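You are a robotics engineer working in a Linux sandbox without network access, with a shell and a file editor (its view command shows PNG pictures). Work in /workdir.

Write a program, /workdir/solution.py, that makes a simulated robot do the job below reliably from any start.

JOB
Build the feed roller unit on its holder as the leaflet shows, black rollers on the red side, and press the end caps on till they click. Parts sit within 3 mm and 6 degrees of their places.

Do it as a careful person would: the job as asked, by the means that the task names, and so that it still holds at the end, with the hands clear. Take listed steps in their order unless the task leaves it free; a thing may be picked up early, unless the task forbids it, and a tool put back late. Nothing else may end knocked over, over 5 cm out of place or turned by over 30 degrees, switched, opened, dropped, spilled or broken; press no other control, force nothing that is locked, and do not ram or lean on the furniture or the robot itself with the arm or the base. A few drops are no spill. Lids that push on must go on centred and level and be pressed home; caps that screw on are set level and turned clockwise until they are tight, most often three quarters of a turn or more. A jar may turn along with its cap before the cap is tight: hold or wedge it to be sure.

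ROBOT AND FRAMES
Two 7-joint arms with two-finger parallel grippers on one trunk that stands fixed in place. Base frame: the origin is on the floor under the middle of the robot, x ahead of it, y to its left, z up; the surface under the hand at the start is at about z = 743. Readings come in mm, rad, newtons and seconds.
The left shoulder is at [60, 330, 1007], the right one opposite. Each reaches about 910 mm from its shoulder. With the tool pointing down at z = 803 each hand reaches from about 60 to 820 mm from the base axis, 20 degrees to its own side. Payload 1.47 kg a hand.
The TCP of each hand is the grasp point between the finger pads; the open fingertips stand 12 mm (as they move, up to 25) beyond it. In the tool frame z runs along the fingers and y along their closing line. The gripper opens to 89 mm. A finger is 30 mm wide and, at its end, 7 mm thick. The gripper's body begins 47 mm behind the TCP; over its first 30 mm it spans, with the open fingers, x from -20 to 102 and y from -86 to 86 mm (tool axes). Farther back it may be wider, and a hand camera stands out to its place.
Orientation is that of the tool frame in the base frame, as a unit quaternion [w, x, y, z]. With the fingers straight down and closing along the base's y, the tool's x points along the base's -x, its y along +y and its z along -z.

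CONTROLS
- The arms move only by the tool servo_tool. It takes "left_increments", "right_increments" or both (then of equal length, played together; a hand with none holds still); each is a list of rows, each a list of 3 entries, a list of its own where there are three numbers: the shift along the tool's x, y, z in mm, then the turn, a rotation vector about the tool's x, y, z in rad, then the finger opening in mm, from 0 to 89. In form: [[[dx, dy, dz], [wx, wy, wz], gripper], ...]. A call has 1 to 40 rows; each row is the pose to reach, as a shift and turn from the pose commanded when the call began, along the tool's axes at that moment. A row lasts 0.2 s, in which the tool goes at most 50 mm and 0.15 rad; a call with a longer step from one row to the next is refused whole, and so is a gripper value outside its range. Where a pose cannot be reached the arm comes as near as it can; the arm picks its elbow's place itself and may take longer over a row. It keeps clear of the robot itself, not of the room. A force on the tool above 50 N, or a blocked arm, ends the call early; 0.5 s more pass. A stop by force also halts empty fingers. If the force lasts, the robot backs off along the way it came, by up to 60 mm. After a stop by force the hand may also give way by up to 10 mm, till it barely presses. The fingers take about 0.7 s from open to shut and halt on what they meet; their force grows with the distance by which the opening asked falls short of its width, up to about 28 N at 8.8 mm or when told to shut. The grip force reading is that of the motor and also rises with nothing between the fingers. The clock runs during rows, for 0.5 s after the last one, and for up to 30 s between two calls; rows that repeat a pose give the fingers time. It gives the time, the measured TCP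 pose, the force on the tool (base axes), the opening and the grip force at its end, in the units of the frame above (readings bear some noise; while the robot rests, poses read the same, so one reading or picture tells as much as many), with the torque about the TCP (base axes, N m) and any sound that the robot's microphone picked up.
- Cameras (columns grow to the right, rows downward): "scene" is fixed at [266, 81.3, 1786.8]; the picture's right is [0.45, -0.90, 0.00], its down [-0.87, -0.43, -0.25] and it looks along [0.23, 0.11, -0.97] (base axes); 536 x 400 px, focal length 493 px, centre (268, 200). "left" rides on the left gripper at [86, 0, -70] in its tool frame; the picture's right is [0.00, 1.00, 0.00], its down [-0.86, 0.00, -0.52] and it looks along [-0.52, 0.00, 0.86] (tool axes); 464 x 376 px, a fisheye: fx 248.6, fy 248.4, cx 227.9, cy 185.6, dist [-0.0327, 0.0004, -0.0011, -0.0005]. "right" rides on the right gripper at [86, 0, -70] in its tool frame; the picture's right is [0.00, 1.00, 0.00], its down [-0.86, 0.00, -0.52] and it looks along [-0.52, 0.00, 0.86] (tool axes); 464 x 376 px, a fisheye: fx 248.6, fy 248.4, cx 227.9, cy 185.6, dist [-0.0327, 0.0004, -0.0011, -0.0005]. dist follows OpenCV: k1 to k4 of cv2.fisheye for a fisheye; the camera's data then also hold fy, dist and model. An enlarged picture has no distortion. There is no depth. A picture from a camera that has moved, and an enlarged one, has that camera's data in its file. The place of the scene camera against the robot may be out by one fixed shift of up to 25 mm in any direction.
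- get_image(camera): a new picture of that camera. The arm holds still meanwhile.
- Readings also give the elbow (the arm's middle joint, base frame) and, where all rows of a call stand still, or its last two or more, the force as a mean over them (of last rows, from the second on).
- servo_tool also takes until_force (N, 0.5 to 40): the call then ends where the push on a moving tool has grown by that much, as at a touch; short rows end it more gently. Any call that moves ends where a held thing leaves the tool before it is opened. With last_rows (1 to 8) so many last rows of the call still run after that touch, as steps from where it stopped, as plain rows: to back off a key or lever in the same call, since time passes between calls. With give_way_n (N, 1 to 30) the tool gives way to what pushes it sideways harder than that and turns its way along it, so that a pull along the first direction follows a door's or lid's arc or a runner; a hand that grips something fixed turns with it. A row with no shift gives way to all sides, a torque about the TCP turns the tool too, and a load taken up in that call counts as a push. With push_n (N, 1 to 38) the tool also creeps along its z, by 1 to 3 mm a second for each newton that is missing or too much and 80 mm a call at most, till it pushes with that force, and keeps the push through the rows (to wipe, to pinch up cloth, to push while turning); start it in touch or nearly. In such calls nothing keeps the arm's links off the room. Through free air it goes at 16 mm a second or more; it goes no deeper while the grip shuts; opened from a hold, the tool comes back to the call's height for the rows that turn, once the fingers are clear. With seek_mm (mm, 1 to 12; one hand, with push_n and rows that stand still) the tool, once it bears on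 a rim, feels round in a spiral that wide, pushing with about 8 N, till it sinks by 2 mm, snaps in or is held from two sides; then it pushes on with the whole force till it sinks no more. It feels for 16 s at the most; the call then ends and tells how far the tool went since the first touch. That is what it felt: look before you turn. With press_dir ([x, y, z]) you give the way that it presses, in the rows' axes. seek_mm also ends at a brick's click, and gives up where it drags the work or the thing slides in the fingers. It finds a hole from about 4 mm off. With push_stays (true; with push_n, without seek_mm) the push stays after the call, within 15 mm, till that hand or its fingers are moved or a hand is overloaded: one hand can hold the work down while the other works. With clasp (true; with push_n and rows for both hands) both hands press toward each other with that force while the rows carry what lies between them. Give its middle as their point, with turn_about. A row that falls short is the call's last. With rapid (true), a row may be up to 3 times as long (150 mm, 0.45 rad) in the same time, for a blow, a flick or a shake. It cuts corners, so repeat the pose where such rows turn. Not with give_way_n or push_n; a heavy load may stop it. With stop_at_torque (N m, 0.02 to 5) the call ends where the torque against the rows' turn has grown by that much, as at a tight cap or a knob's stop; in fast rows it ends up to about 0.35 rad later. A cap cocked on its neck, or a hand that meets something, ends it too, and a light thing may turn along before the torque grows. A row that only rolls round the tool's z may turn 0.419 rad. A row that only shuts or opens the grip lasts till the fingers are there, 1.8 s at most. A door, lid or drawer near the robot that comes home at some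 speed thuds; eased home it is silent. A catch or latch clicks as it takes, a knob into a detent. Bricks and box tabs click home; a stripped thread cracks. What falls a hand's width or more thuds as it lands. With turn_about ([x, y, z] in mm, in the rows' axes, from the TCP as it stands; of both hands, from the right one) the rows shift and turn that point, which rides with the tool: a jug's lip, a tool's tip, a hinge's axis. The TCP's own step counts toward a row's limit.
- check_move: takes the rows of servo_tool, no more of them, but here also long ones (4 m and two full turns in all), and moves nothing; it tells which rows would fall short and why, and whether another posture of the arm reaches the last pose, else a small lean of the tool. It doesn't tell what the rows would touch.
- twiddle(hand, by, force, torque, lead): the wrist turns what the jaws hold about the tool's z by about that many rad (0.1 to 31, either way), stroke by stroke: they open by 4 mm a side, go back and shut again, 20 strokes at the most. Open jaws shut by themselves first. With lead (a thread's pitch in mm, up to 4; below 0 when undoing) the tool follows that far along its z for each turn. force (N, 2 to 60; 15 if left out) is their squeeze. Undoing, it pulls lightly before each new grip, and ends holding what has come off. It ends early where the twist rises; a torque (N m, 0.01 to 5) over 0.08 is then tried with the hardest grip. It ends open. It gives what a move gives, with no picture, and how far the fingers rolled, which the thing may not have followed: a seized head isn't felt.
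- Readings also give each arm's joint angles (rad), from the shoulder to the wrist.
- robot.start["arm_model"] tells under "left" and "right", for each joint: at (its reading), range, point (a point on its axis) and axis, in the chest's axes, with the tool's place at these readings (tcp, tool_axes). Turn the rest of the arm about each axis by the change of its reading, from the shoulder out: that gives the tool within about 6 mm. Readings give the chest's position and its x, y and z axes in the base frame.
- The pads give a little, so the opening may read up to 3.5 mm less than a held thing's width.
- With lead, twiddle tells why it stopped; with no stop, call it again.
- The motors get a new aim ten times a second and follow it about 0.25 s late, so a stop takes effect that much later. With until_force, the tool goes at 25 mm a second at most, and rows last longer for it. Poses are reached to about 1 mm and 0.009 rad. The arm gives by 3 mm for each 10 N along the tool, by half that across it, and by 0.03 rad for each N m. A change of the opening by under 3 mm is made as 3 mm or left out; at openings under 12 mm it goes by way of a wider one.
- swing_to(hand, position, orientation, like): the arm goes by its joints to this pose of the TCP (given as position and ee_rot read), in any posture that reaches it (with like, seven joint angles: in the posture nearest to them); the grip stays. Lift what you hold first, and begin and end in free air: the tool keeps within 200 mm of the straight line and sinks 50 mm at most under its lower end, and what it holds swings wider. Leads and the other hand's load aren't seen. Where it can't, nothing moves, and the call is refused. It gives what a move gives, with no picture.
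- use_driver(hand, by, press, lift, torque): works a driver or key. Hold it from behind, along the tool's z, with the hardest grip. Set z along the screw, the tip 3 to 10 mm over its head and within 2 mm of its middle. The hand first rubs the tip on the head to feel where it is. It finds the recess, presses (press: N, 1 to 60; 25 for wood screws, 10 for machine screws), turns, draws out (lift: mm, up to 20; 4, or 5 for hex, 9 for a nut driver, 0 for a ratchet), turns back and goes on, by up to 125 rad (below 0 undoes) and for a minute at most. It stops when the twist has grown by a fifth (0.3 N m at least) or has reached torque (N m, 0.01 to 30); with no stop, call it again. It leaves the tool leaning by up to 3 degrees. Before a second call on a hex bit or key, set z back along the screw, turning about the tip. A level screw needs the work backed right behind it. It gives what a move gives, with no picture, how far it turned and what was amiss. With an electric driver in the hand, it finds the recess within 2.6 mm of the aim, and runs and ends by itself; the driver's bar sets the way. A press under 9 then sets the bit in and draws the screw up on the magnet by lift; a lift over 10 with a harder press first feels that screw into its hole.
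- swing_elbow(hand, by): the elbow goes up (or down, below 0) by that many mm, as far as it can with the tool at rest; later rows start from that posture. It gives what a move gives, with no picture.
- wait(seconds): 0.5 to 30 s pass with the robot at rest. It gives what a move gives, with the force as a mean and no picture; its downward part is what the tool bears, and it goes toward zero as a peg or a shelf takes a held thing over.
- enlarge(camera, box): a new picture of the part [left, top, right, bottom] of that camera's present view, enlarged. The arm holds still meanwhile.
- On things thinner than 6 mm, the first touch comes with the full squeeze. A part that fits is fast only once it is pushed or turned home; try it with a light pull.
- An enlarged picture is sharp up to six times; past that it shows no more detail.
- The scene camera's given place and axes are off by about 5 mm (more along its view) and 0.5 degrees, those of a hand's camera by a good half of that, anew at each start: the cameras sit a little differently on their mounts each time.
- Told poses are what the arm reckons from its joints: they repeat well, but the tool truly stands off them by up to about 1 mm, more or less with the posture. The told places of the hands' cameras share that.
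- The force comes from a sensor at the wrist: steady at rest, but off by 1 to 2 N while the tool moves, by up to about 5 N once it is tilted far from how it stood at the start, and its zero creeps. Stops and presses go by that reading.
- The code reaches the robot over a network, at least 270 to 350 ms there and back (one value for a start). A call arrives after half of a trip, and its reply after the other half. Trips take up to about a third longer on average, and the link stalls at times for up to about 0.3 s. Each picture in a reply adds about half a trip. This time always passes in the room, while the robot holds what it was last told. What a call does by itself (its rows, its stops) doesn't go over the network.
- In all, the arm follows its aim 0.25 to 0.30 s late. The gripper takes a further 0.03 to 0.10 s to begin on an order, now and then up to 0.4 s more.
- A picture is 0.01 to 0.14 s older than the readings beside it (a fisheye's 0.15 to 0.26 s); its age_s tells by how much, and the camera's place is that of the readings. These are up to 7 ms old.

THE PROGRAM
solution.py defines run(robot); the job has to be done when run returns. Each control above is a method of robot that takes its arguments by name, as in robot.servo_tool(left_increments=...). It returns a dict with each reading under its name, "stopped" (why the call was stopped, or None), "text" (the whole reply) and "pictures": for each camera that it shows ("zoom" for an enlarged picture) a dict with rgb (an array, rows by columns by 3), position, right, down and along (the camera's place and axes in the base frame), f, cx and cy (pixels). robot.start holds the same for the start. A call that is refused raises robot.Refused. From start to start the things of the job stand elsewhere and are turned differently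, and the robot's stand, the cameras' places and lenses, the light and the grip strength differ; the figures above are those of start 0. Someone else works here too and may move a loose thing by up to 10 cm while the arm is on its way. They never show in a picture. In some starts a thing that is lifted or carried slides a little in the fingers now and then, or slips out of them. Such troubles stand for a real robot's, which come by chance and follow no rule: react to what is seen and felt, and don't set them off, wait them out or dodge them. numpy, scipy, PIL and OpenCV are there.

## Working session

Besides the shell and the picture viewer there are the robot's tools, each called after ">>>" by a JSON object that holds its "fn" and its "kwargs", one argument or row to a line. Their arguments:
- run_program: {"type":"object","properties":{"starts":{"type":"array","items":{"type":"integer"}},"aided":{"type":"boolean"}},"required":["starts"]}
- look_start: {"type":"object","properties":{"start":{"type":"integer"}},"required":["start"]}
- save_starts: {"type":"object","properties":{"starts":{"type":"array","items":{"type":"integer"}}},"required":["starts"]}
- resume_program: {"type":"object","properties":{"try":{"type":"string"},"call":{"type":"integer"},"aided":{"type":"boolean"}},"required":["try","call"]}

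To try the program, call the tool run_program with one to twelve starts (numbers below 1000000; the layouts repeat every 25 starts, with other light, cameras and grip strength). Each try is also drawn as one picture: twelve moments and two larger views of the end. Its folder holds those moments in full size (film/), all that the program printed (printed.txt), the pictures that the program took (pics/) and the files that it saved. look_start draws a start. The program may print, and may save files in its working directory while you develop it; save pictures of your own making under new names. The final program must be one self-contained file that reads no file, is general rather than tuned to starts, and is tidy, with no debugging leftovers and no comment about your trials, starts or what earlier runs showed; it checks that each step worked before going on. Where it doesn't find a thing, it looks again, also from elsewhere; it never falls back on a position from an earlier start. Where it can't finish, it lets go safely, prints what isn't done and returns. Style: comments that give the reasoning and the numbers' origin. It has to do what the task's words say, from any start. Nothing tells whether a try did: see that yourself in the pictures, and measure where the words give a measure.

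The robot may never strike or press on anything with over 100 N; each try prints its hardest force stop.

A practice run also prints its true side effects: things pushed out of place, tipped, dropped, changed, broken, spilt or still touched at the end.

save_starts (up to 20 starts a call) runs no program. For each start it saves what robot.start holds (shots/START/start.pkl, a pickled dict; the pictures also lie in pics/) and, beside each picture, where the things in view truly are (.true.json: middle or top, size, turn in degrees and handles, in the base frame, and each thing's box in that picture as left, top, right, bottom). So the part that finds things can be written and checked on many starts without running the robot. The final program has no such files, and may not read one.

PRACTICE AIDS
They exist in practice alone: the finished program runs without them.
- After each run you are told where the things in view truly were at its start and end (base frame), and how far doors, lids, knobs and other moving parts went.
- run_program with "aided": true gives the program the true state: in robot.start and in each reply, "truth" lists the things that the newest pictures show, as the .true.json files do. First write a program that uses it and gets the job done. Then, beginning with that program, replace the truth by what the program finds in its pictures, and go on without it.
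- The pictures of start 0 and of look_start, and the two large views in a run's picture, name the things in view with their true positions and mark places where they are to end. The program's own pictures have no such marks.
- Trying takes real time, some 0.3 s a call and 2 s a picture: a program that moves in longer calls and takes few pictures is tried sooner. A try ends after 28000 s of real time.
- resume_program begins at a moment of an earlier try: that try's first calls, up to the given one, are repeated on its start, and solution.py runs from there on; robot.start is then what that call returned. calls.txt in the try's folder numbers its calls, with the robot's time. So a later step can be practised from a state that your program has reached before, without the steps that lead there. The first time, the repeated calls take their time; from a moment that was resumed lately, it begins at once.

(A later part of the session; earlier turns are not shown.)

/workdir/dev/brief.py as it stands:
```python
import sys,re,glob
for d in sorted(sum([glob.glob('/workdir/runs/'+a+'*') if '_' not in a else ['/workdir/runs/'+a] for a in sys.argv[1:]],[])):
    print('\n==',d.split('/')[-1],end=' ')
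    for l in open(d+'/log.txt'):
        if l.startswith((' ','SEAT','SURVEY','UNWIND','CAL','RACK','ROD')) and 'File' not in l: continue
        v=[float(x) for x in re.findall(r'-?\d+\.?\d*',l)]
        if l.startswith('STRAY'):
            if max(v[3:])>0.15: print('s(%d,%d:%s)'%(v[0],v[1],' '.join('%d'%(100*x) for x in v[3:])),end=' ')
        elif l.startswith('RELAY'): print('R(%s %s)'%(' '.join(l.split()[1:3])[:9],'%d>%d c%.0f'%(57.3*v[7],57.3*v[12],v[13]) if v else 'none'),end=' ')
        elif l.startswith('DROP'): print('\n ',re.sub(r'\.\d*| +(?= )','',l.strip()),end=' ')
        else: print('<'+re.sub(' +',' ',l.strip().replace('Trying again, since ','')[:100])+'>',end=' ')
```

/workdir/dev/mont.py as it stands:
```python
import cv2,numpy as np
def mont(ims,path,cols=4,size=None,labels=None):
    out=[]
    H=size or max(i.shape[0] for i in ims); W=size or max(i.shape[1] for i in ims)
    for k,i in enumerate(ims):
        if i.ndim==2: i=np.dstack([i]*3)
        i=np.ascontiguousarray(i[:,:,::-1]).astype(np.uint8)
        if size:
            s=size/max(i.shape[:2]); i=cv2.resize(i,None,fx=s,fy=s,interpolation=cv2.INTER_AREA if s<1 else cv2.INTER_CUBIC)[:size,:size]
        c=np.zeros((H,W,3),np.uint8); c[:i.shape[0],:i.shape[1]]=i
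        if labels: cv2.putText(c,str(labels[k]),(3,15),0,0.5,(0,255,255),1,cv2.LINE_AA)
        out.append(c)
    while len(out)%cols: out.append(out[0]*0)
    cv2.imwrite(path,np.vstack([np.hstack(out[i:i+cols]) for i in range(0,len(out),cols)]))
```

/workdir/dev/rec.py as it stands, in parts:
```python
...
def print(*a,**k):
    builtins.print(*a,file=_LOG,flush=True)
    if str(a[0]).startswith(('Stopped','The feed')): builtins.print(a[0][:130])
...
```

>>> {"fn": "run_program", "kwargs": {
  "starts": [27,47,49,26,29,30,32,33]
}}

```text
start 27: the program ran to its end; ended at 1111 s after 545 calls; force stops 0; side effects: none; picture: runs/014_start27/film.png
truly, at the start (base frame, mm): roller shaft middle [811.0, 18.0, 833.0], turned -97.0 degrees; black pillar middle [805.0, -29.0, 809.0], turned -97.0 degrees; bearing plate middle [521.0, -49.0, 753.0], turned -22.0 degrees; short steel spacer middle [711.0, 65.0, 752.0], turned -66.0 degrees; black rubber roller middle [586.0, 93.0, 758.0], turned 92.0 degrees; short steel spacer middle [465.0, -124.0, 752.0], turned 141.0 degrees; black rubber roller middle [651.0, 174.0, 758.0], turned -178.0 degrees; long brass spacer middle [557.0, 42.0, 756.0], turned -36.0 degrees; yellow drive gear middle [650.0, 64.0, 753.0], turned -76.0 degrees; roller shaft middle [712.0, -265.0, 833.0], turned -70.0 degrees; black pillar middle [696.0, -219.0, 809.0], turned -70.0 degrees; bearing plate middle [537.0, -172.0, 753.0], turned 56.0 degrees; short steel spacer middle [747.0, -412.0, 752.0], turned 7.0 degrees; white pinch roller middle [435.0, -265.0, 758.0], turned -91.0 degrees; short steel spacer middle [730.0, -8.0, 752.0], turned -16.0 degrees; white pinch roller middle [599.0, -282.0, 758.0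], turned 92.0 degrees
truly, at the end (base frame, mm): roller shaft middle [679.0, -115.0, 827.0], turned -83.0 degrees; black pillar middle [677.0, -149.0, 826.0], turned -38.0 degrees; bearing plate middle [680.0, -95.0, 873.0], turned 86.0 degrees; short steel spacer middle [679.0, -115.0, 861.0], turned -67.0 degrees; black rubber roller middle [682.0, -75.0, 805.0], turned 150.0 degrees; short steel spacer middle [682.0, -75.0, 789.0], turned 161.0 degrees; black rubber roller middle [682.0, -75.0, 845.0], turned 152.0 degrees; long brass spacer middle [679.0, -115.0, 825.0], turned -25.0 degrees; yellow drive gear middle [682.0, -75.0, 885.0], turned -74.0 degrees; roller shaft middle [682.0, -75.0, 827.0], turned 8.0 degrees; black pillar middle [684.0, -41.0, 826.0], turned 6.0 degrees; bearing plate middle [680.0, -95.0, 779.0], turned 86.0 degrees; short steel spacer middle [682.0, -75.0, 861.0], turned 66.0 degrees; white pinch roller middle [679.0, -115.0, 805.0], turned -71.0 degrees; short steel spacer middle [679.0, -115.0, 790.0], turned -26.0 degrees; white pinch roller middle [679.0, -115.0, 845.0], turned -178.0 degrees
The feed roller unit is built, and both end caps clicked.

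start 47: the program ran to its end; ended at 1239 s after 635 calls; force stops 0; side effects: none; picture: runs/014_start47/film.png
truly, at the start (base frame, mm): roller shaft middle [674.0, 161.0, 829.0], turned -79.0 degrees; black pillar middle [683.0, 114.0, 805.0], turned -79.0 degrees; bearing plate middle [539.0, 91.0, 749.0], turned -156.0 degrees; short steel spacer middle [733.0, -24.0, 748.0], turned 93.0 degrees; black rubber roller middle [562.0, 206.0, 754.0], turned -157.0 degrees; short steel spacer middle [567.0, -78.0, 748.0], turned 64.0 degrees; black rubber roller middle [771.0, 192.0, 754.0], turned 144.0 degrees; long brass spacer middle [697.0, -9.0, 752.0], turned 19.0 degrees; yellow drive gear middle [481.0, 213.0, 749.0], turned -130.0 degrees; roller shaft middle [664.0, -288.0, 829.0], turned -85.0 degrees; black pillar middle [660.0, -240.0, 805.0], turned -85.0 degrees; bearing plate middle [408.0, 258.0, 749.0], turned 93.0 degrees; short steel spacer middle [435.0, -185.0, 748.0], turned -174.0 degrees; white pinch roller middle [548.0, -322.0, 754.0], turned 56.0 degrees; short steel spacer middle [477.0, -244.0, 748.0], turned 143.0 degrees; white pinch roller middle [506.0, -168.0, 754.0], turned -94.0 degrees
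truly, at the end (base frame, mm): roller shaft middle [622.0, -1.0, 823.0], turned -62.0 degrees; black pillar middle [625.0, 33.0, 822.0], turned -153.0 degrees; bearing plate middle [620.0, -21.0, 775.0], turned -95.0 degrees; short steel spacer middle [618.0, -40.0, 858.0], turned 93.0 degrees; black rubber roller middle [622.0, -1.0, 802.0], turned 157.0 degrees; short steel spacer middle [618.0, -41.0, 786.0], turned 121.0 degrees; black rubber roller middle [622.0, -1.0, 842.0], turned 100.0 degrees; long brass spacer middle [618.0, -41.0, 822.0], turned 79.0 degrees; yellow drive gear middle [622.0, -1.0, 882.0], turned -161.0 degrees; roller shaft middle [618.0, -41.0, 823.0], turned 28.0 degrees; black pillar middle [615.0, -74.0, 822.0], turned -15.0 degrees; bearing plate middle [620.0, -20.0, 870.0], turned 84.0 degrees; short steel spacer middle [622.0, -1.0, 858.0], turned -148.0 degrees; white pinch roller middle [618.0, -41.0, 802.0], turned 121.0 degrees; short steel spacer middle [622.0, -1.0, 786.0], turned -157.0 degrees; white pinch roller middle [618.0, -40.0, 842.0], turned -64.0 degrees
The feed roller unit is built, and both end caps clicked.

start 49: the program ran to its end; ended at 1277 s after 593 calls; force stops 0; side effects: none; picture: runs/014_start49/film.png
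truly, at the start (base frame, mm): roller shaft middle [647.0, 254.0, 824.0], turned -80.0 degrees; black pillar middle [655.0, 207.0, 800.0], turned -80.0 degrees; bearing plate middle [566.0, 37.0, 744.0], turned 88.0 degrees; short steel spacer middle [458.0, -31.0, 743.0], turned 4.0 degrees; black rubber roller middle [627.0, 89.0, 749.0], turned 75.0 degrees; black rubber roller middle [515.0, 300.0, 749.0], turned -62.0 degrees; long brass spacer middle [709.0, 132.0, 747.0], turned -122.0 degrees; yellow drive gear middle [552.0, 204.0, 744.0], turned 30.0 degrees; roller shaft middle [678.0, -168.0, 824.0], turned -63.0 degrees; black pillar middle [656.0, -125.0, 800.0], turned -63.0 degrees; bearing plate middle [553.0, -119.0, 744.0], turned -80.0 degrees; short steel spacer middle [765.0, -177.0, 743.0], turned -129.0 degrees; white pinch roller middle [664.0, -301.0, 749.0], turned 32.0 degrees; white pinch roller middle [772.0, -106.0, 749.0], turned -14.0 degrees; long brass spacer middle [492.0, -220.0, 747.0], turned 134.0 degrees; blue thumb wheel middle [542.0, -365.0, 744.0], turned 161.0 degrees
truly, at the end (base frame, mm): black pillar middle [683.0, 52.0, 817.0], turned -156.0 degrees; bearing plate middle [688.0, -1.0, 770.0], turned 96.0 degrees; black rubber roller middle [686.0, 18.0, 837.0], turned 61.0 degrees; short steel spacer middle [690.0, -21.0, 781.0], turned 6.0 degrees; black rubber roller middle [686.0, 18.0, 797.0], turned -92.0 degrees; long brass spacer middle [690.0, -21.0, 817.0], turned -136.0 degrees; yellow drive gear middle [686.0, 18.0, 877.0], turned 0.0 degrees; roller shaft middle [690.0, -21.0, 818.0], turned 17.0 degrees; black pillar middle [693.0, -55.0, 817.0], turned 13.0 degrees; bearing plate middle [688.0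, -2.0, 865.0], turned -84.0 degrees; short steel spacer middle [690.0, -21.0, 853.0], turned -83.0 degrees; white pinch roller middle [690.0, -21.0, 797.0], turned 77.0 degrees; short steel spacer middle [686.0, 18.0, 853.0], turned -76.0 degrees; white pinch roller middle [690.0, -21.0, 837.0], turned 76.0 degrees; long brass spacer middle [686.0, 18.0, 817.0], turned 164.0 degrees; blue thumb wheel middle [690.0, -22.0, 877.0], turned -94.0 degrees
The feed roller unit is built, and both end caps clicked.

start 26: the program ran to its end; ended at 1099 s after 549 calls; force stops 0; side effects: none; picture: runs/014_start26/film.png
truly, at the start (base frame, mm): roller shaft middle [514.0, 297.0, 816.0], turned -86.0 degrees; black pillar middle [517.0, 249.0, 793.0], turned -86.0 degrees; bearing plate middle [398.0, 239.0, 736.0], turned 115.0 degrees; short steel spacer middle [455.0, 385.0, 735.0], turned 113.0 degrees; black rubber roller middle [404.0, 365.0, 741.0], turned -81.0 degrees; short steel spacer middle [724.0, 75.0, 735.0], turned 55.0 degrees; black rubber roller middle [691.0, 343.0, 741.0], turned -23.0 degrees; long brass spacer middle [604.0, 266.0, 739.0], turned -122.0 degrees; yellow drive gear middle [660.0, 209.0, 736.0], turned 117.0 degrees; roller shaft middle [653.0, -148.0, 816.0], turned -90.0 degrees; black pillar middle [653.0, -100.0, 793.0], turned -90.0 degrees; bearing plate middle [501.0, -30.0, 736.0], turned 121.0 degrees; short steel spacer middle [649.0, 125.0, 735.0], turned 168.0 degrees; white pinch roller middle [493.0, 90.0, 741.0], turned -136.0 degrees; short steel spacer middle [517.0, 189.0, 735.0], turned 142.0 degrees; white pinch roller middle [460.0, -250.0, 741.0], turned 82.0 degrees
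truly, at the end (base frame, mm): roller shaft middle [577.0, 83.0, 810.0], turned -53.0 degrees; black pillar middle [572.0, 117.0, 810.0], turned -160.0 degrees; bearing plate middle [580.0, 63.0, 762.0], turned 99.0 degrees; short steel spacer middle [577.0, 83.0, 773.0], turned 69.0 degrees; black rubber roller middle [577.0, 83.0, 789.0], turned -141.0 degrees; short steel spacer middle [577.0, 83.0, 845.0], turned 83.0 degrees; black rubber roller middle [577.0, 83.0, 829.0], turned -68.0 degrees; long brass spacer middle [583.0, 44.0, 809.0], turned -147.0 degrees; yellow drive gear middle [577.0, 83.0, 869.0], turned 88.0 degrees; roller shaft middle [584.0, 44.0, 810.0], turned -92.0 degrees; black pillar middle [589.0, 10.0, 810.0], turned -15.0 degrees; bearing plate middle [581.0, 63.0, 857.0], turned 99.0 degrees; short steel spacer middle [583.0, 44.0, 773.0], turned 126.0 degrees; white pinch roller middle [583.0, 44.0, 829.0], turned 104.0 degrees; short steel spacer middle [583.0, 44.0, 845.0], turned -8.0 degrees; white pinch roller middle [583.0, 44.0, 789.0], turned 142.0 degrees
The feed roller unit is built, and both end caps clicked.

start 29: the program ran to its end; ended at 1061 s after 531 calls; force stops 0; side effects: none; picture: runs/014_start29/film.png
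truly, at the start (base frame, mm): roller shaft middle [778.0, -112.0, 831.0], turned -105.0 degrees; black pillar middle [766.0, -159.0, 808.0], turned -105.0 degrees; bearing plate middle [533.0, -132.0, 751.0], turned -92.0 degrees; short steel spacer middle [571.0, -196.0, 750.0], turned -143.0 degrees; black rubber roller middle [574.0, 24.0, 756.0], turned 172.0 degrees; short steel spacer middle [707.0, 80.0, 750.0], turned -61.0 degrees; black rubber roller middle [610.0, -119.0, 756.0], turned 5.0 degrees; long brass spacer middle [820.0, -31.0, 754.0], turned 112.0 degrees; yellow drive gear middle [595.0, 95.0, 751.0], turned -159.0 degrees; roller shaft middle [695.0, -427.0, 831.0], turned -111.0 degrees; black pillar middle [712.0, -382.0, 808.0], turned -111.0 degrees; bearing plate middle [463.0, -346.0, 751.0], turned 67.0 degrees; short steel spacer middle [747.0, -205.0, 750.0], turned -101.0 degrees; white pinch roller middle [719.0, -263.0, 756.0], turned 178.0 degrees; short steel spacer middle [688.0, -315.0, 750.0], turned 147.0 degrees; white pinch roller middle [457.0, -474.0, 756.0], turned -67.0 degrees
truly, at the end (base frame, mm): roller shaft middle [659.0, -211.0, 825.0], turned -139.0 degrees; black pillar middle [651.0, -244.0, 825.0], turned -45.0 degrees; bearing plate middle [665.0, -192.0, 872.0], turned -105.0 degrees; short steel spacer middle [670.0, -173.0, 860.0], turned 8.0 degrees; black rubber roller middle [670.0, -173.0, 804.0], turned 173.0 degrees; short steel spacer middle [659.0, -211.0, 860.0], turned -106.0 degrees; black rubber roller middle [670.0, -173.0, 844.0], turned 65.0 degrees; long brass spacer middle [659.0, -211.0, 824.0], turned 96.0 degrees; yellow drive gear middle [670.0, -173.0, 884.0], turned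 -173.0 degrees; roller shaft middle [670.0, -173.0, 825.0], turned -138.0 degrees; black pillar middle [678.0, -140.0, 825.0], turned -21.0 degrees; bearing plate middle [665.0, -192.0, 777.0], turned 75.0 degrees; white pinch roller middle [659.0, -211.0, 844.0], turned -93.0 degrees; short steel spacer middle [659.0, -211.0, 788.0], turned 115.0 degrees; white pinch roller middle [659.0, -211.0, 804.0], turned -23.0 degrees; long brass spacer middle [670.0, -173.0, 824.0], turned 99.0 degrees
The feed roller unit is built, and both end caps clicked.

start 30: the program ran to its end; ended at 621 s after 301 calls; force stops 0; side effects: none; picture: runs/014_start30/film.png
truly, at the start (base frame, mm): roller shaft middle [720.0, 151.0, 824.0], turned -110.0 degrees; black pillar middle [704.0, 106.0, 800.0], turned -110.0 degrees; bearing plate middle [560.0, -264.0, 743.0], turned -25.0 degrees; black rubber roller middle [568.0, 134.0, 748.0], turned -64.0 degrees; short steel spacer middle [567.0, -202.0, 742.0], turned 40.0 degrees; black rubber roller middle [494.0, 106.0, 748.0], turned 44.0 degrees; long brass spacer middle [591.0, 51.0, 746.0], turned 90.0 degrees; yellow drive gear middle [499.0, 10.0, 743.0], turned -68.0 degrees; roller shaft middle [676.0, -358.0, 824.0], turned -109.0 degrees; black pillar middle [692.0, -312.0, 800.0], turned -109.0 degrees; bearing plate middle [540.0, -106.0, 743.0], turned 99.0 degrees; short steel spacer middle [711.0, -431.0, 742.0], turned -121.0 degrees; white pinch roller middle [438.0, -210.0, 748.0], turned -140.0 degrees; short steel spacer middle [585.0, -327.0, 742.0], turned 2.0 degrees; white pinch roller middle [643.0, -431.0, 748.0], turned 46.0 degrees; long brass spacer middle [571.0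, -391.0, 746.0], turned -58.0 degrees
truly, at the end (base frame, mm): roller shaft middle [618.0, -128.0, 818.0], turned -140.0 degrees; black pillar middle [704.0, 106.0, 800.0], turned -110.0 degrees; bearing plate middle [619.0, -108.0, 769.0], turned 86.0 degrees; short steel spacer middle [782.0, -93.0, 742.0], turned 61.0 degrees; black rubber roller middle [568.0, 134.0, 748.0], turned -64.0 degrees; short steel spacer middle [567.0, -202.0, 742.0], turned 40.0 degrees; black rubber roller middle [621.0, -88.0, 796.0], turned 44.0 degrees; long brass spacer middle [621.0, -88.0, 816.0], turned 76.0 degrees; yellow drive gear middle [499.0, 10.0, 743.0], turned -68.0 degrees; roller shaft middle [621.0, -88.0, 818.0], turned -124.0 degrees; black pillar middle [691.0, -312.0, 800.0], turned -109.0 degrees; bearing plate middle [641.0, 190.0, 743.0], turned 86.0 degrees; short steel spacer middle [621.0, -88.0, 780.0], turned -42.0 degrees; white pinch roller middle [618.0, -128.0, 796.0], turned -95.0 degrees; short steel spacer middle [618.0, -128.0, 780.0], turned 109.0 degrees; white pinch roller middle [643.0, -431.0, 748.0], turned 46.0 degrees
Stopped: a step failed again and again. Not done: step 6: long brass spacer on the plain side; step 7: black roller on the red sid

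start 32: the program ran to its end; ended at 549 s after 268 calls; force stops 0; side effects: none; picture: runs/014_start32/film.png
truly, at the start (base frame, mm): roller shaft middle [745.0, 242.0, 826.0], turned -87.0 degrees; black pillar middle [748.0, 194.0, 802.0], turned -87.0 degrees; bearing plate middle [768.0, 70.0, 746.0], turned 137.0 degrees; short steel spacer middle [543.0, -150.0, 745.0], turned -109.0 degrees; black rubber roller middle [669.0, 337.0, 751.0], turned -54.0 degrees; short steel spacer middle [569.0, 91.0, 745.0], turned 29.0 degrees; black rubber roller middle [611.0, 268.0, 751.0], turned -105.0 degrees; long brass spacer middle [496.0, 109.0, 749.0], turned -133.0 degrees; yellow drive gear middle [406.0, 333.0, 746.0], turned 170.0 degrees; roller shaft middle [719.0, -181.0, 826.0], turned -86.0 degrees; black pillar middle [716.0, -134.0, 802.0], turned -86.0 degrees; bearing plate middle [474.0, -18.0, 746.0], turned -76.0 degrees; short steel spacer middle [520.0, -14.0, 745.0], turned 29.0 degrees; white pinch roller middle [492.0, -177.0, 751.0], turned 135.0 degrees; short steel spacer middle [610.0, 186.0, 745.0], turned -144.0 degrees; white pinch roller middle [649.0, -76.0, 751.0], turned -85.0 degrees
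truly, at the end (base frame, mm): roller shaft middle [646.0, 82.0, 820.0], turned -102.0 degrees; black pillar middle [748.0, 194.0, 802.0], turned -87.0 degrees; bearing plate middle [768.0, 70.0, 746.0], turned 137.0 degrees; short steel spacer middle [543.0, -150.0, 745.0], turned -109.0 degrees; black rubber roller middle [669.0, 337.0, 751.0], turned -54.0 degrees; short steel spacer middle [569.0, 91.0, 745.0], turned 29.0 degrees; black rubber roller middle [611.0, 268.0, 751.0], turned -105.0 degrees; long brass spacer middle [496.0, 109.0, 749.0], turned -133.0 degrees; yellow drive gear middle [406.0, 333.0, 746.0], turned 170.0 degrees; roller shaft middle [641.0, -91.0, 744.0], turned -75.0 degrees; black pillar middle [716.0, -134.0, 802.0], turned -86.0 degrees; bearing plate middle [474.0, -18.0, 746.0], turned -76.0 degrees; short steel spacer middle [520.0, -14.0, 745.0], turned 29.0 degrees; white pinch roller middle [492.0, -177.0, 751.0], turned 135.0 degrees; short steel spacer middle [610.0, 186.0, 745.0], turned -144.0 degrees; white pinch roller middle [641.0, -115.0, 751.0], turned -82.0 degrees
Stopped: a step failed again and again. Not done: step 2: shaft on the plain side; step 3: bearing plate; step 4: short steel spac

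start 33: the program ran to its end; ended at 1118 s after 553 calls; force stops 0; side effects: none; picture: runs/014_start33/film.png
truly, at the start (base frame, mm): roller shaft middle [726.0, 48.0, 822.0], turned -96.0 degrees; black pillar middle [721.0, 0.0, 798.0], turned -96.0 degrees; bearing plate middle [605.0, 56.0, 741.0], turned 178.0 degrees; short steel spacer middle [558.0, 155.0, 740.0], turned -56.0 degrees; black rubber roller middle [696.0, -73.0, 746.0], turned -154.0 degrees; short steel spacer middle [653.0, -191.0, 740.0], turned 159.0 degrees; black rubber roller middle [463.0, -122.0, 746.0], turned 40.0 degrees; long brass spacer middle [468.0, -284.0, 744.0], turned 69.0 degrees; yellow drive gear middle [469.0, 122.0, 741.0], turned -180.0 degrees; roller shaft middle [626.0, -410.0, 822.0], turned -85.0 degrees; black pillar middle [622.0, -362.0, 798.0], turned -85.0 degrees; bearing plate middle [695.0, -244.0, 741.0], turned -93.0 degrees; short steel spacer middle [524.0, -99.0, 740.0], turned 155.0 degrees; white pinch roller middle [506.0, -213.0, 746.0], turned -25.0 degrees; short steel spacer middle [372.0, -394.0, 740.0], turned -7.0 degrees; white pinch roller middle [487.0, -432.0, 746.0], turned -14.0 degrees
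truly, at the end (base frame, mm): roller shaft middle [579.0, -180.0, 816.0], turned -135.0 degrees; black pillar middle [572.0, -213.0, 815.0], turned -49.0 degrees; bearing plate middle [583.0, -160.0, 767.0], turned -101.0 degrees; short steel spacer middle [586.0, -140.0, 850.0], turned -55.0 degrees; black rubber roller middle [586.0, -141.0, 834.0], turned 146.0 degrees; short steel spacer middle [579.0, -180.0, 778.0], turned -153.0 degrees; black rubber roller middle [586.0, -141.0, 794.0], turned 58.0 degrees; long brass spacer middle [586.0, -141.0, 814.0], turned 103.0 degrees; yellow drive gear middle [586.0, -141.0, 874.0], turned 166.0 degrees; roller shaft middle [586.0, -141.0, 816.0], turned 0.0 degrees; black pillar middle [593.0, -107.0, 815.0], turned 6.0 degrees; bearing plate middle [583.0, -160.0, 862.0], turned -101.0 degrees; short steel spacer middle [579.0, -180.0, 850.0], turned 83.0 degrees; white pinch roller middle [579.0, -180.0, 834.0], turned 65.0 degrees; short steel spacer middle [586.0, -141.0, 778.0], turned 44.0 degrees; white pinch roller middle [579.0, -180.0, 794.0], turned 90.0 degrees
The feed roller unit is built, and both end caps clicked.
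```

```bash
cd /workdir; python3 dev/brief.py 014; echo; python3 dev/stats.py 014 -q
```

```text
== 014_start26 R(end cap 0>0 c4) <The feed roller unit is built, and both end caps clicked.> 
== 014_start27 R(short ste 13>13 c7) <The feed roller unit is built, and both end caps clicked.> 
== 014_start29 R(short ste 6>6 c5) <The feed roller unit is built, and both end caps clicked.> 
== 014_start30 R(bearing p 0>0 c4) <the short steel spacer is not where it was.> s(613,-237:35 22 15) <the right hand was stopped on its way (stopped in row 20 (right hand): the held thing left the tool;> <LOST long brass spacer [566.02 -86.16 183.7 ]> s(560,-102:9 55 61) R(long bras none) R(long bras none) R(long bras none) R(long bras none) R(long bras none) R(long bras none) R(long bras none) R(long bras none) R(long bras none) R(long bras none) R(long bras none) R(long bras none) R(long bras none) <no hand can bring the long brass spacer to the holder.> R(long bras none) R(long bras none) R(long bras none) R(long bras none) R(long bras none) R(long bras none) R(long bras none) <no hand can bring the long brass spacer to the holder.> R(long bras none) R(long bras none) R(long bras none) R(long bras none) R(long bras none) R(long bras none) R(long bras none) <no hand can bring the long brass spacer to the holder.> R(long bras none) R(long bras none) R(long bras none) R(long bras none) R(long bras none) R(long bras none) R(long bras none) <no hand can bring the long brass spacer to the holder.> R(long bras none) R(long bras none) R(long bras none) R(long bras none) R(long bras none) R(long bras none) R(long bras none) <no hand can bring the long brass spacer to the holder.> R(long bras none) R(long bras none) R(long bras none) R(long bras none) R(long bras none) R(long bras none) R(long bras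 none) <no hand can bring the long brass spacer to the holder.> R(long bras none) R(long bras none) R(long bras none) R(long bras none) R(long bras none) R(long bras none) R(long bras none) <no hand can bring the long brass spacer to the holder.> <Stopped: a step failed again and again. Not done: step 6: long brass spacer on the plain side; step > 
== 014_start32 R(blue whee 21>21 c5) R(end cap 21>21 c4) R(end cap 0>0 c4) <the right hand was stopped on its way (stopped in row 5 (right hand): the held thing left the tool; > <LOST shaft [ 717.09 -181.87 170.75]> s(805,-148:19 40 20) R(shaft rig 32>32 c11) s(515,243:23 42 42) R(shaft lef -33>56 c1) s(602,-102:2 31 26) R(shaft inf none) R(shaft inf none) R(shaft inf none) R(shaft inf none) R(shaft inf none) <no hand can bring the shaft to the holder.> R(shaft inf none) R(shaft inf none) R(shaft inf none) R(shaft inf none) R(shaft inf none) R(shaft inf none) R(shaft inf none) <no hand can bring the shaft to the holder.> R(shaft inf none) R(shaft inf none) R(shaft inf none) R(shaft inf none) R(shaft inf none) R(shaft inf none) R(shaft inf none) <no hand can bring the shaft to the holder.> R(shaft inf none) R(shaft inf none) R(shaft inf none) R(shaft inf none) R(shaft inf none) R(shaft inf none) R(shaft inf none) <no hand can bring the shaft to the holder.> R(shaft inf none) R(shaft inf none) R(shaft inf none) R(shaft inf none) R(shaft inf none) R(shaft inf none) R(shaft inf none) <no hand can bring the shaft to the holder.> R(shaft inf none) R(shaft inf none) R(shaft inf none) R(shaft inf none) R(shaft inf none) R(shaft inf none) R(shaft inf none) <no hand can bring the shaft to the holder.> <Stopped: a step failed again and again. Not done: step 2: shaft on the plain side; step 3: bearing p> 
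== 014_start33 R(end cap 0>0 c3) <the short steel spacer is not where it was.> s(515,-33:43 20 15) <The feed roller unit is built, and both end caps clicked.> 
== 014_start47 R(short ste 0>0 c5) R(end cap 0>0 c3) <the right hand was stopped on its way (stopped in row 7 (right hand): the held thing left the tool; > <LOST short steel spacer [ 494.05 -117.78 92.21]> s(379,-202:24 40 38) R(short ste -33>56 c1) s(502,36:28 43 46) R(short ste -33>56 c1) s(453,93:50 16 19) <The feed roller unit is built, and both end caps clicked.> 
== 014_start49 R(bearing p 0>0 c2) R(short ste 28>28 c4) R(short ste 13>13 c14) <The feed roller unit is built, and both end caps clicked.> 
start26 short stee seated [-0.08 -0. -0.59] 0.46
start26 short stee seated [0.84 0.02 1.47] 0.46
start27 short stee held [-0.2 0.16 2.86] 0.5 0.9
start27 pillar held [-1.64 0.66 -2.34] 1.0 0.74
start29 white roll tip [ 2.92 -0.4 0. ] 0.84
start29 short stee tip [-0.24 2.6 0. ] 0.86
start29 end cap holder [ 0.31 -0.32 -1.71] 0.36
start29 end cap tip [-1.16 3.07 0. ] 0.63
start32 shaft look [ 734.09 -183.66 745.35] [0.39 1.67 0. ] 0.46
start47 shaft put left 3.5 planned 0
start49 black roll seated [-1.49 0.03 -2.61] 0.75
start49 pillar seated [-1.06 0.02 -3.26] 0.84
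```

View /workdir/runs/014_start30/film.png

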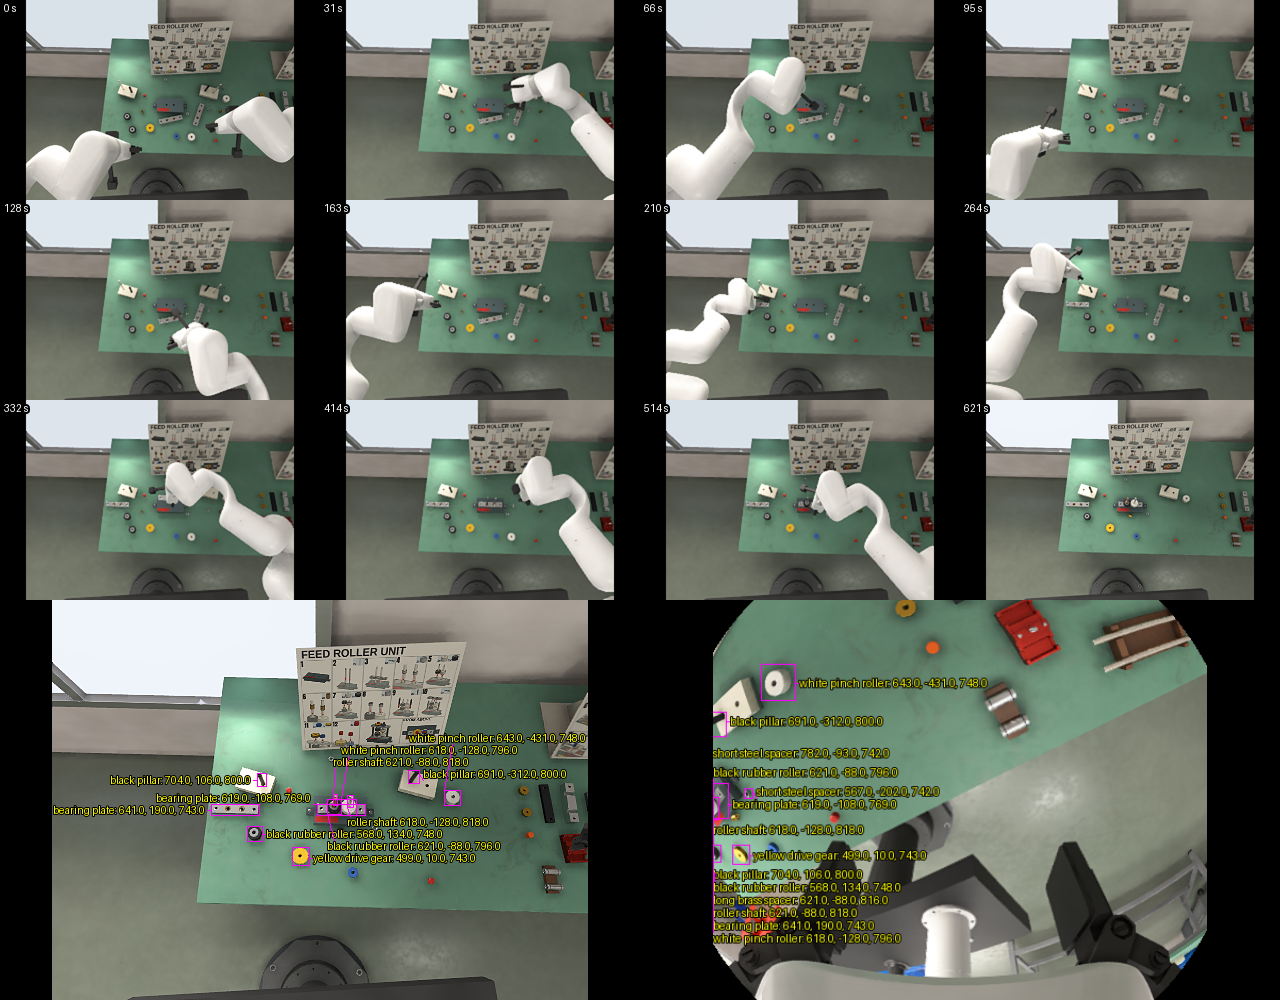

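```bash
cd /workdir && for s in 30 32 47; do echo == $s; grep -n -B7 -A1 "held thing left" runs/014_start$s/log.txt | cut -c1-210 | sed 's/ q \[.*\] / /; s/  */ /g' | head -12; done; grep -h "left the tool" runs/014_start30/text.txt | cut -c1-700
```

```text
== 30
239- look [ 571.29 -390.19 737.3 ] [ 0.34 -0.55 0. ] 0.96
240- . 264 servo r 7 {} [ 570.3 -389.6 805.5] F [0.1 0.6 0.3] w 36.3 0.0 
241- look [ 571.83 -390.07 737.3 ] [0.54 0.12 0. ] 0.91
242- . 266 servo r 1 {} [ 571.7 -389.6 800.1] F [-0.2 0.7 0.2] w 36.3 0.0 
243- . 267 servo r 9 {'until_force': 5.0} [ 572.5 -390.9 768.9] F [-0.2 0.7 0.4] w 36.3 0.0 
244- . 268 servo r 2 {} [ 572.4 -391. 769. ] F [-0.2 0.6 0.5] w 14.7 28.3 
245- . 269 servo r 2 {} [ 572.6 -390.7 780.6] F [-0.2 0.6 -0.1] w 14.7 27.6 
246: . 270 servo r 20 {} [566. -86.1 952. ] F [-0.2 0.6 0.4] w 0.0 22.3 stopped in row 20 (right hand): the held thing left the tool; the commanded pose is no
247:Trying again, since the right hand was stopped on its way (stopped in row 20 (right hand): the held thing left the tool; the commanded pose is now the measured one).
248- . 271 servo r 2 {} [566. -86.2 952. ] F [-0.2 0.5 0.2] w 36.9 0.2 
== 32
119- look [ 718.35 -181.41 752.85] [-0.13 0.39 0. ] 0.9
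120- . 153 servo r 6 {} [ 717.2 -181.1 938.8] F [-0.7 0. -0.4] w 30.7 0.1 
121- look [ 718.48 -181.71 752.85] [ 0.13 -0.29 0. ] 0.89
122- . 155 servo r 1 {} [ 716.7 -182.5 934.1] F [-0.5 0.1 -0.2] w 30.7 0.1 
123- . 156 servo r 16 {'until_force': 5.0} [ 717.3 -181.7 877.2] F [-0.8 -0.1 -0.6] w 30.7 0.1 
124- . 157 servo r 2 {} [ 717.4 -181.7 877.4] F [-0.6 -0.1 -0.3] w 9.0 27.7 
125- . 158 servo r 5 {} [ 716.9 -182.3 907.8] F [-0.8 -0.1 -1.3] w 9.0 27.6 
126: . 159 servo r 18 {} [ 716.5 -181.9 1036.4] F [-0.4 -0.3 -0.6] w 0.0 22.7 stopped in row 5 (right hand): the held thing left the tool; the commanded pose is 
127:Trying again, since the right hand was stopped on its way (stopped in row 5 (right hand): the held thing left the tool; the commanded pose is now the measured one).
128- . 160 servo r 2 {} [ 716.6 -181.9 1036.8] F [-0.5 -0.1 -0.2] w 30.7 0.1 
== 47
157- look [ 435.52 -185.34 743.79] [-0.63 1.33 0. ] 0.86
158- . 185 servo r 7 {} [ 435.2 -185.2 803.7] F [ 0.4 -0.1 -0.1] w 36.6 0.1 
159- look [ 434.41 -184.86 743.79] [-1.11 0.48 0. ] 0.91
160- . 187 servo r 1 {} [ 434.6 -184.9 799.3] F [ 0.4 -0.1 0.2] w 36.6 0.0 
161- . 188 servo r 9 {'until_force': 5.0} [ 434.6 -184.9 770.7] F [ 0.5 -0.2 0.1] w 36.6 0.1 
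162- . 189 servo r 2 {} [ 434.6 -185. 770.9] F [ 0.4 -0.2 0.2] w 14.8 27.7 
163- . 190 servo r 2 {} [ 434.6 -184.8 783. ] F [ 0.4 -0.2 -0.1] w 14.8 28.1 
164: . 191 servo r 18 {} [ 494. -117.8 863.5] F [0.6 0. 0. ] w 0.0 22.9 stopped in row 7 (right hand): the held thing left the tool; the commanded pose is now
165:Trying again, since the right hand was stopped on its way (stopped in row 7 (right hand): the held thing left the tool; the commanded pose is now the measured one).
166- . 192 servo r 2 {} [ 493.9 -117.8 863.2] F [0.4 0. 0. ] w 36.6 0.1 
stopped in row 20 (right hand): the held thing left the tool; the commanded pose is now the measured one
```

```bash
cd /workdir
cat dev/load.py; cat dev/t_fall.py; cat dev/p7.py; python3 - <<'E'
import pickle,numpy as np
np.set_printoptions(precision=2,suppress=True,linewidth=200)
s=pickle.load(open('/workdir/shots/0/start.pkl','rb'))
m=s['arm_model']['right']
print(m)
E
```

```text
import os; os.environ["OPENBLAS_NUM_THREADS"]="1"
import glob,sys,pickle,json
sys.path.insert(0,'/workdir/dev')
from mont import mont
for _f in sorted(glob.glob('/workdir/src/*.py')): exec(compile(open(_f).read(),_f,'exec'))
np.set_printoptions(precision=2,suppress=True,linewidth=170)
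def overlay(pic,items,edges=False,k=1):
    im=cv2.resize(pic.rgb,None,fx=k,fy=k,interpolation=cv2.INTER_CUBIC)
    if edges:
        for x,y in (pic.edges[0]+.5)*k-.5: im[int(np.clip(round(y),0,im.shape[0]-1)),int(np.clip(round(x),0,im.shape[1]-1))]=(0,255,255)
    for shape,pose in items:
        o=shape(pose.local(pic.eye.p)); px,n=pic.draw(o,pose); _,g=pic.pair(px,n,1.2)
        for (x,y),gg in zip((px+.5)*k-.5,g): cv2.circle(im,(int(round(x)),int(round(y))),1,(0,255,0) if gg else (255,0,255),-1)
    return im
def loadrun(name):
    d=f'/workdir/runs/{name}'
    L=pickle.load(open(d+'/log.pkl','rb'))
    files=sorted([f for f in glob.glob(d+'/pics/*.png') if '/000_' not in f],key=lambda f:int(f.split('/')[-1].split('_')[0]))
    assert len(files)>=len(L['rec']),(len(files),len(L['rec']))
    for r,f in zip(L['rec'],files[len(files)-len(L['rec']):]): r['file']=f; r['arms']=L['arms']
    return L
def pic(r):
    a=r['arms'].get(r['hand'])
    return Picture(dict(r['pic'],rgb=cv2.imread(r['file'])[:,:,::-1].copy()),Pose(a[0],a[1]) if a else None)
def holder_of(r):
    a=r['arms'][r['hand']]; return Pose(a[2],a[3])
def toolpose(r):
    h=r['hand']; return Pose(r['read'][h+'_position'],Rotation.from_quat(np.roll(r['read'][h+'_ee_rot'],-1)).as_matrix())
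def shown(r,k=1):
    im=cv2.imread(r['file'])[:,:,::-1].copy()
    for px,g,*_ in r.get('show',[]):
        for (x,y),gg in zip(px,g): cv2.circle(im,(int(round(x)),int(round(y))),2,(0,255,0) if gg else (255,0,255),-1)
    return im
def sheet(name,pred,cols=6,size=300,path='/workdir/tmp/a.png',raw=False,sl=slice(None)):
    R=[r for r in loadrun(name)['rec'] if (pred(r) if callable(pred) else r['tag'].startswith(pred))][sl]
    mont([pic(r).rgb if raw else shown(r) for r in R],path,cols,size,['%d %s'%(r['n'],r['tag'][:24]) for r in R])
from t_plan import *
rng=np.random.default_rng(int(sys.argv[1]))
for n in range(int(sys.argv[2])):
    i=rng.integers(25); S,arms=scene_of(i)
    k=[STEEL,BRASS,CAP,CAP,SHAFT,PILLAR,BLACK,YELLOW][n%8]; tilt=np.pi if n%8==3 else np.pi/2
    S.fixed+=[Thing(s.kind,s.pose(S.holder)) for s in leaflet_seats()[:3]]
    S.loose=[t for t in S.loose if t.kind in (RACK,PILLAR) or (t.kind is not SHAFT and rng.random()<0.6)]
    ob=cKDTree(S.obstacles()[:,:2])
    while True:
        xy=[rng.uniform(-250,250),rng.uniform(-140,200)]
        t=Thing(k,S.holder*k.resting([*xy,-26],tilt,rng.uniform(0,6.28)))
        if ob.query(t.bulk()[:,:2])[0].min()>10: break
    S.loose.append(t); t0=time.time(); out=[]
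    for j in range(5):
        if t.stands: break
        r=S.plan_relay(arms,t)
        if not np.isfinite(r.cost): out.append('NONE'); break
        d=lambda s:'%d/%d'%(np.degrees(wrap(s[3]-r.arm.outward(s))),np.degrees(s[4]))
        out.append('%s %s>%s %.1f'%(r.arm.side[0],d(r.take.stance),d(r.leave.stance),r.cost))
        t.pose=tool_pose(r.leave.stance)*r.hold.pose
    print(i,k.name[:6],np.round(xy),'%.0fs'%(time.time()-t0),' ; '.join(out),flush=True)

# probe: drop parts tilted, find them and stand them up
def _build(self):
    self.set_up(); scene=self.scene
    rng=np.random.default_rng(int(scene.table*1000))
    kinds=[BRASS,CAP,STEEL,CAP,[BLACK,WHITE,YELLOW,BLUE][rng.integers(4)],PILLAR,SHAFT]
    for kind in kinds:
        try:
            plan=cheapest(Plan(a,t,h,scene.at_mat(a,h,t.pose,scene.obstacles(t)),Option(0)) for t in scene.stock(kind) for a in self.arms for h in holds(kind,(0,))[:3])
            if not np.isfinite(plan.cost): continue
            self.take(plan); arm=plan.arm
            ob=cKDTree(scene.obstacles()[:,:2])
            for j in range(3000):
                p=scene.holder([rng.uniform(-250,250),rng.uniform(-100,170),-26])
                if ob.query(p[:2])[0]>(100 if kind.is_rod else 55)-j/100 and np.linalg.norm(p[:2]-arm.shoulder[:2])<650: break
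            p[2]=scene.table+(12 if kind.is_rod else 35 if kind.width>20 else 25)
            az=arm.outward(p)+rng.uniform(-1.6,1.6)
            tilt=-0.5 if kind.is_rod else -(1.0-plan.hold.lean)
            if kind.is_rod: p=p+turn_z(az)[:,0]*kind.height/2
            st=plan.hold.stance(p,az,tilt)
            self.travel(arm,raised(st,40),plan.hold); arm.move(st)
            self.let_go(plan.take.opening); arm.rise(100)
            print('DROP',kind.name,p)
            print('FOUND',self.find_again(Thing(kind,Pose(p))))
            self.persist(self.stand_up)
            print('RESULT',kind.name,[t.stands for t in scene.stock(kind)],self.cell.readings['clock'])
        except (Trouble,GiveUp) as t:
            print('TROUBLE',t)
            if self.carried: self.let_go(89)
            self.find_again(self.latest)
        scene.fixed+=[t for t in scene.loose if not t.stands]; scene.loose=[t for t in scene.loose if t.stands]
    raise GiveUp('probe over')
Job.build=_build
{'at': [0.45832, -0.04852, 0.08674, 1.99735, 0.00541, 1.19136, -2.59757], 'range': [[-3.05433, 3.05433], [-2.02458, 2.05949], [-3.05433, 3.05433], [-0.05236, 3.15905], [-3.05433, 3.05433], [-1.65806, 3.10669], [-3.05433, 3.05433]], 'point': [[60.0, -330.0, 0.0], [60.0, -330.0, 0.0], [47.2, -336.3, 292.7], [92.1, -309.1, 295.2], [388.9, -129.5, 240.7], [388.9, -129.5, 240.7], [454.0, -90.1, 143.8]], 'axis': [[0.0, 0.0, 1.0], [-0.4425, 0.8968, 0.0], [-0.0435, -0.0215, 0.9988], [-0.5184, 0.8552, -0.0042], [0.7955, 0.4804, -0.3693], [-0.5167, 0.8562, 0.0008], [0.0006, 0.0013, -1.0]], 'slides': [False, False, False, False, False, False, False], 'tcp': [454.1, -89.9, -6.0], 'tool_axes': [[-1.0, 0.001, -0.0006], [0.001, 1.0, 0.0013], [0.0006, 0.0013, -1.0]]}
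```

```bash
cd /workdir && cat dev/t_plan.py | head -50; sed -n 200,216p runs/013_start10/text.txt | cut -c1-400
```

```text
from load import *
import time
class FakeArm(Arm):
    def __init__(s,side,H): s.side=side; s.sign=1 if side=='left' else -1; s.shoulder=np.array([60,330*s.sign,1007.]); s.holder=H
def scene_of(i):
    s=pickle.load(open(f'/workdir/shots/{i}/start.pkl','rb'))
    T=json.load(open(f'/workdir/shots/{i}/pics/000_scene.true.json'))['things']
    tz=T[2]['foot_top_z'][0]
    a=pickle.load(open('/workdir/dev/scenes.pkl','rb'))[i]; H=Pose(a[0],a[1])
    S=Scene(); S.table=tz; S.holder=H
    S.fixed=[Thing(HOLDER,H.moved(-26*UP)),Thing(LEAFLET,Pose(a[2],a[3]))]
    for t in T:
        k=[k for k in ON_THE_MAT+(SHAFT,PILLAR) if all(w in t['name'] for w in k.name.split())][0]
        S.loose.append(Thing(k,Pose([*t['centre'][:2],t['foot_top_z'][0]],turn_z(np.radians(t['yaw'])))))
    for a,b in ((0,1),(9,10)):
        d=S.loose[a].pose.p-S.loose[b].pose.p
        S.loose.append(Thing(RACK,Pose((S.loose[a].pose.p+S.loose[b].pose.p)/2-12*UP,turn_z(heading(d)))))
    return S,[FakeArm('left',H),FakeArm('right',H)]
if __name__=='__main__':
  for i in map(int,sys.argv[1:]):
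    S,arms=scene_of(i); t0=time.time(); out=[]
    for t in S.awkward(arms,leaflet_seats()):
        r=S.plan_relay(arms,t); out.append('[%s %s %.1f'%(t.kind.name[:5],S.holder.local(t.pose.p)[:2].round(),r.cost))
        if np.isfinite(r.cost):
            t.pose=tool_pose(r.leave.stance)*r.hold.pose; out[-1]+=' %s%d x%.0f]'%(r.arm.side[0],round(np.degrees(r.hold.lean)),r.hold.origin[0])
    for seat in leaflet_seats():
        th=[t for t in S.loose if t.kind is seat.kind]
        if th:
            p=S.plan(arms,th,seat)
            if np.isfinite(p.cost):
                out.append('%s%d/%d%s'%(p.arm.side[0],round(np.degrees(p.hold.lean)),p.leave.fall,'(%.0f)'%p.cost if p.cost>6 else '')); S.loose.remove(p.thing)
            else:
                r=S.plan_relay(arms,th[0]); out.append('RELAY %s %.1f'%(seat.kind.name[-6:],r.cost)); S.loose.remove(th[0])
        S.fixed.append(Thing(seat.kind,seat.pose(S.holder)))
    print(i,'%.0fs'%(time.time()-t0),' '.join(out),flush=True)
right_elbow: [14.8, -332.9, 1300.9]
right joints allow a turn about the tool's z of: [3.84, -3.84]
chest position: [-0.0, 0.1, 1007.1]
chest axes: [[1.0, 0.0, 0.0], [0.0, 1.0, 0.0], [0.0, 0.0, 1.0]]
17 clock: 44.9
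left_position: [429.9, 600.8, 1023.3]
left_ee_rot: [0.0, 0.956, 0.295, -0.002]
left_force: [0.1, -0.1, 0.1]
left_ft_torque: [0.01, 0.02, 0.01]
left_width: 88.8
left_gripper_force: 0.1
left_joint angles: [0.213, -0.094, -0.812, 1.95, -0.073, 1.262, 0.024]
left_elbow: [75.9, 364.9, 1302.0]
right_position: [560.5, 4.9, 936.9]
right_ee_rot: [0.105, 0.889, -0.35, 0.275]
right_force: [-0.5, -0.1, 0.0]
right_ft_torque: [0.01, -0.08, 0.04]
```

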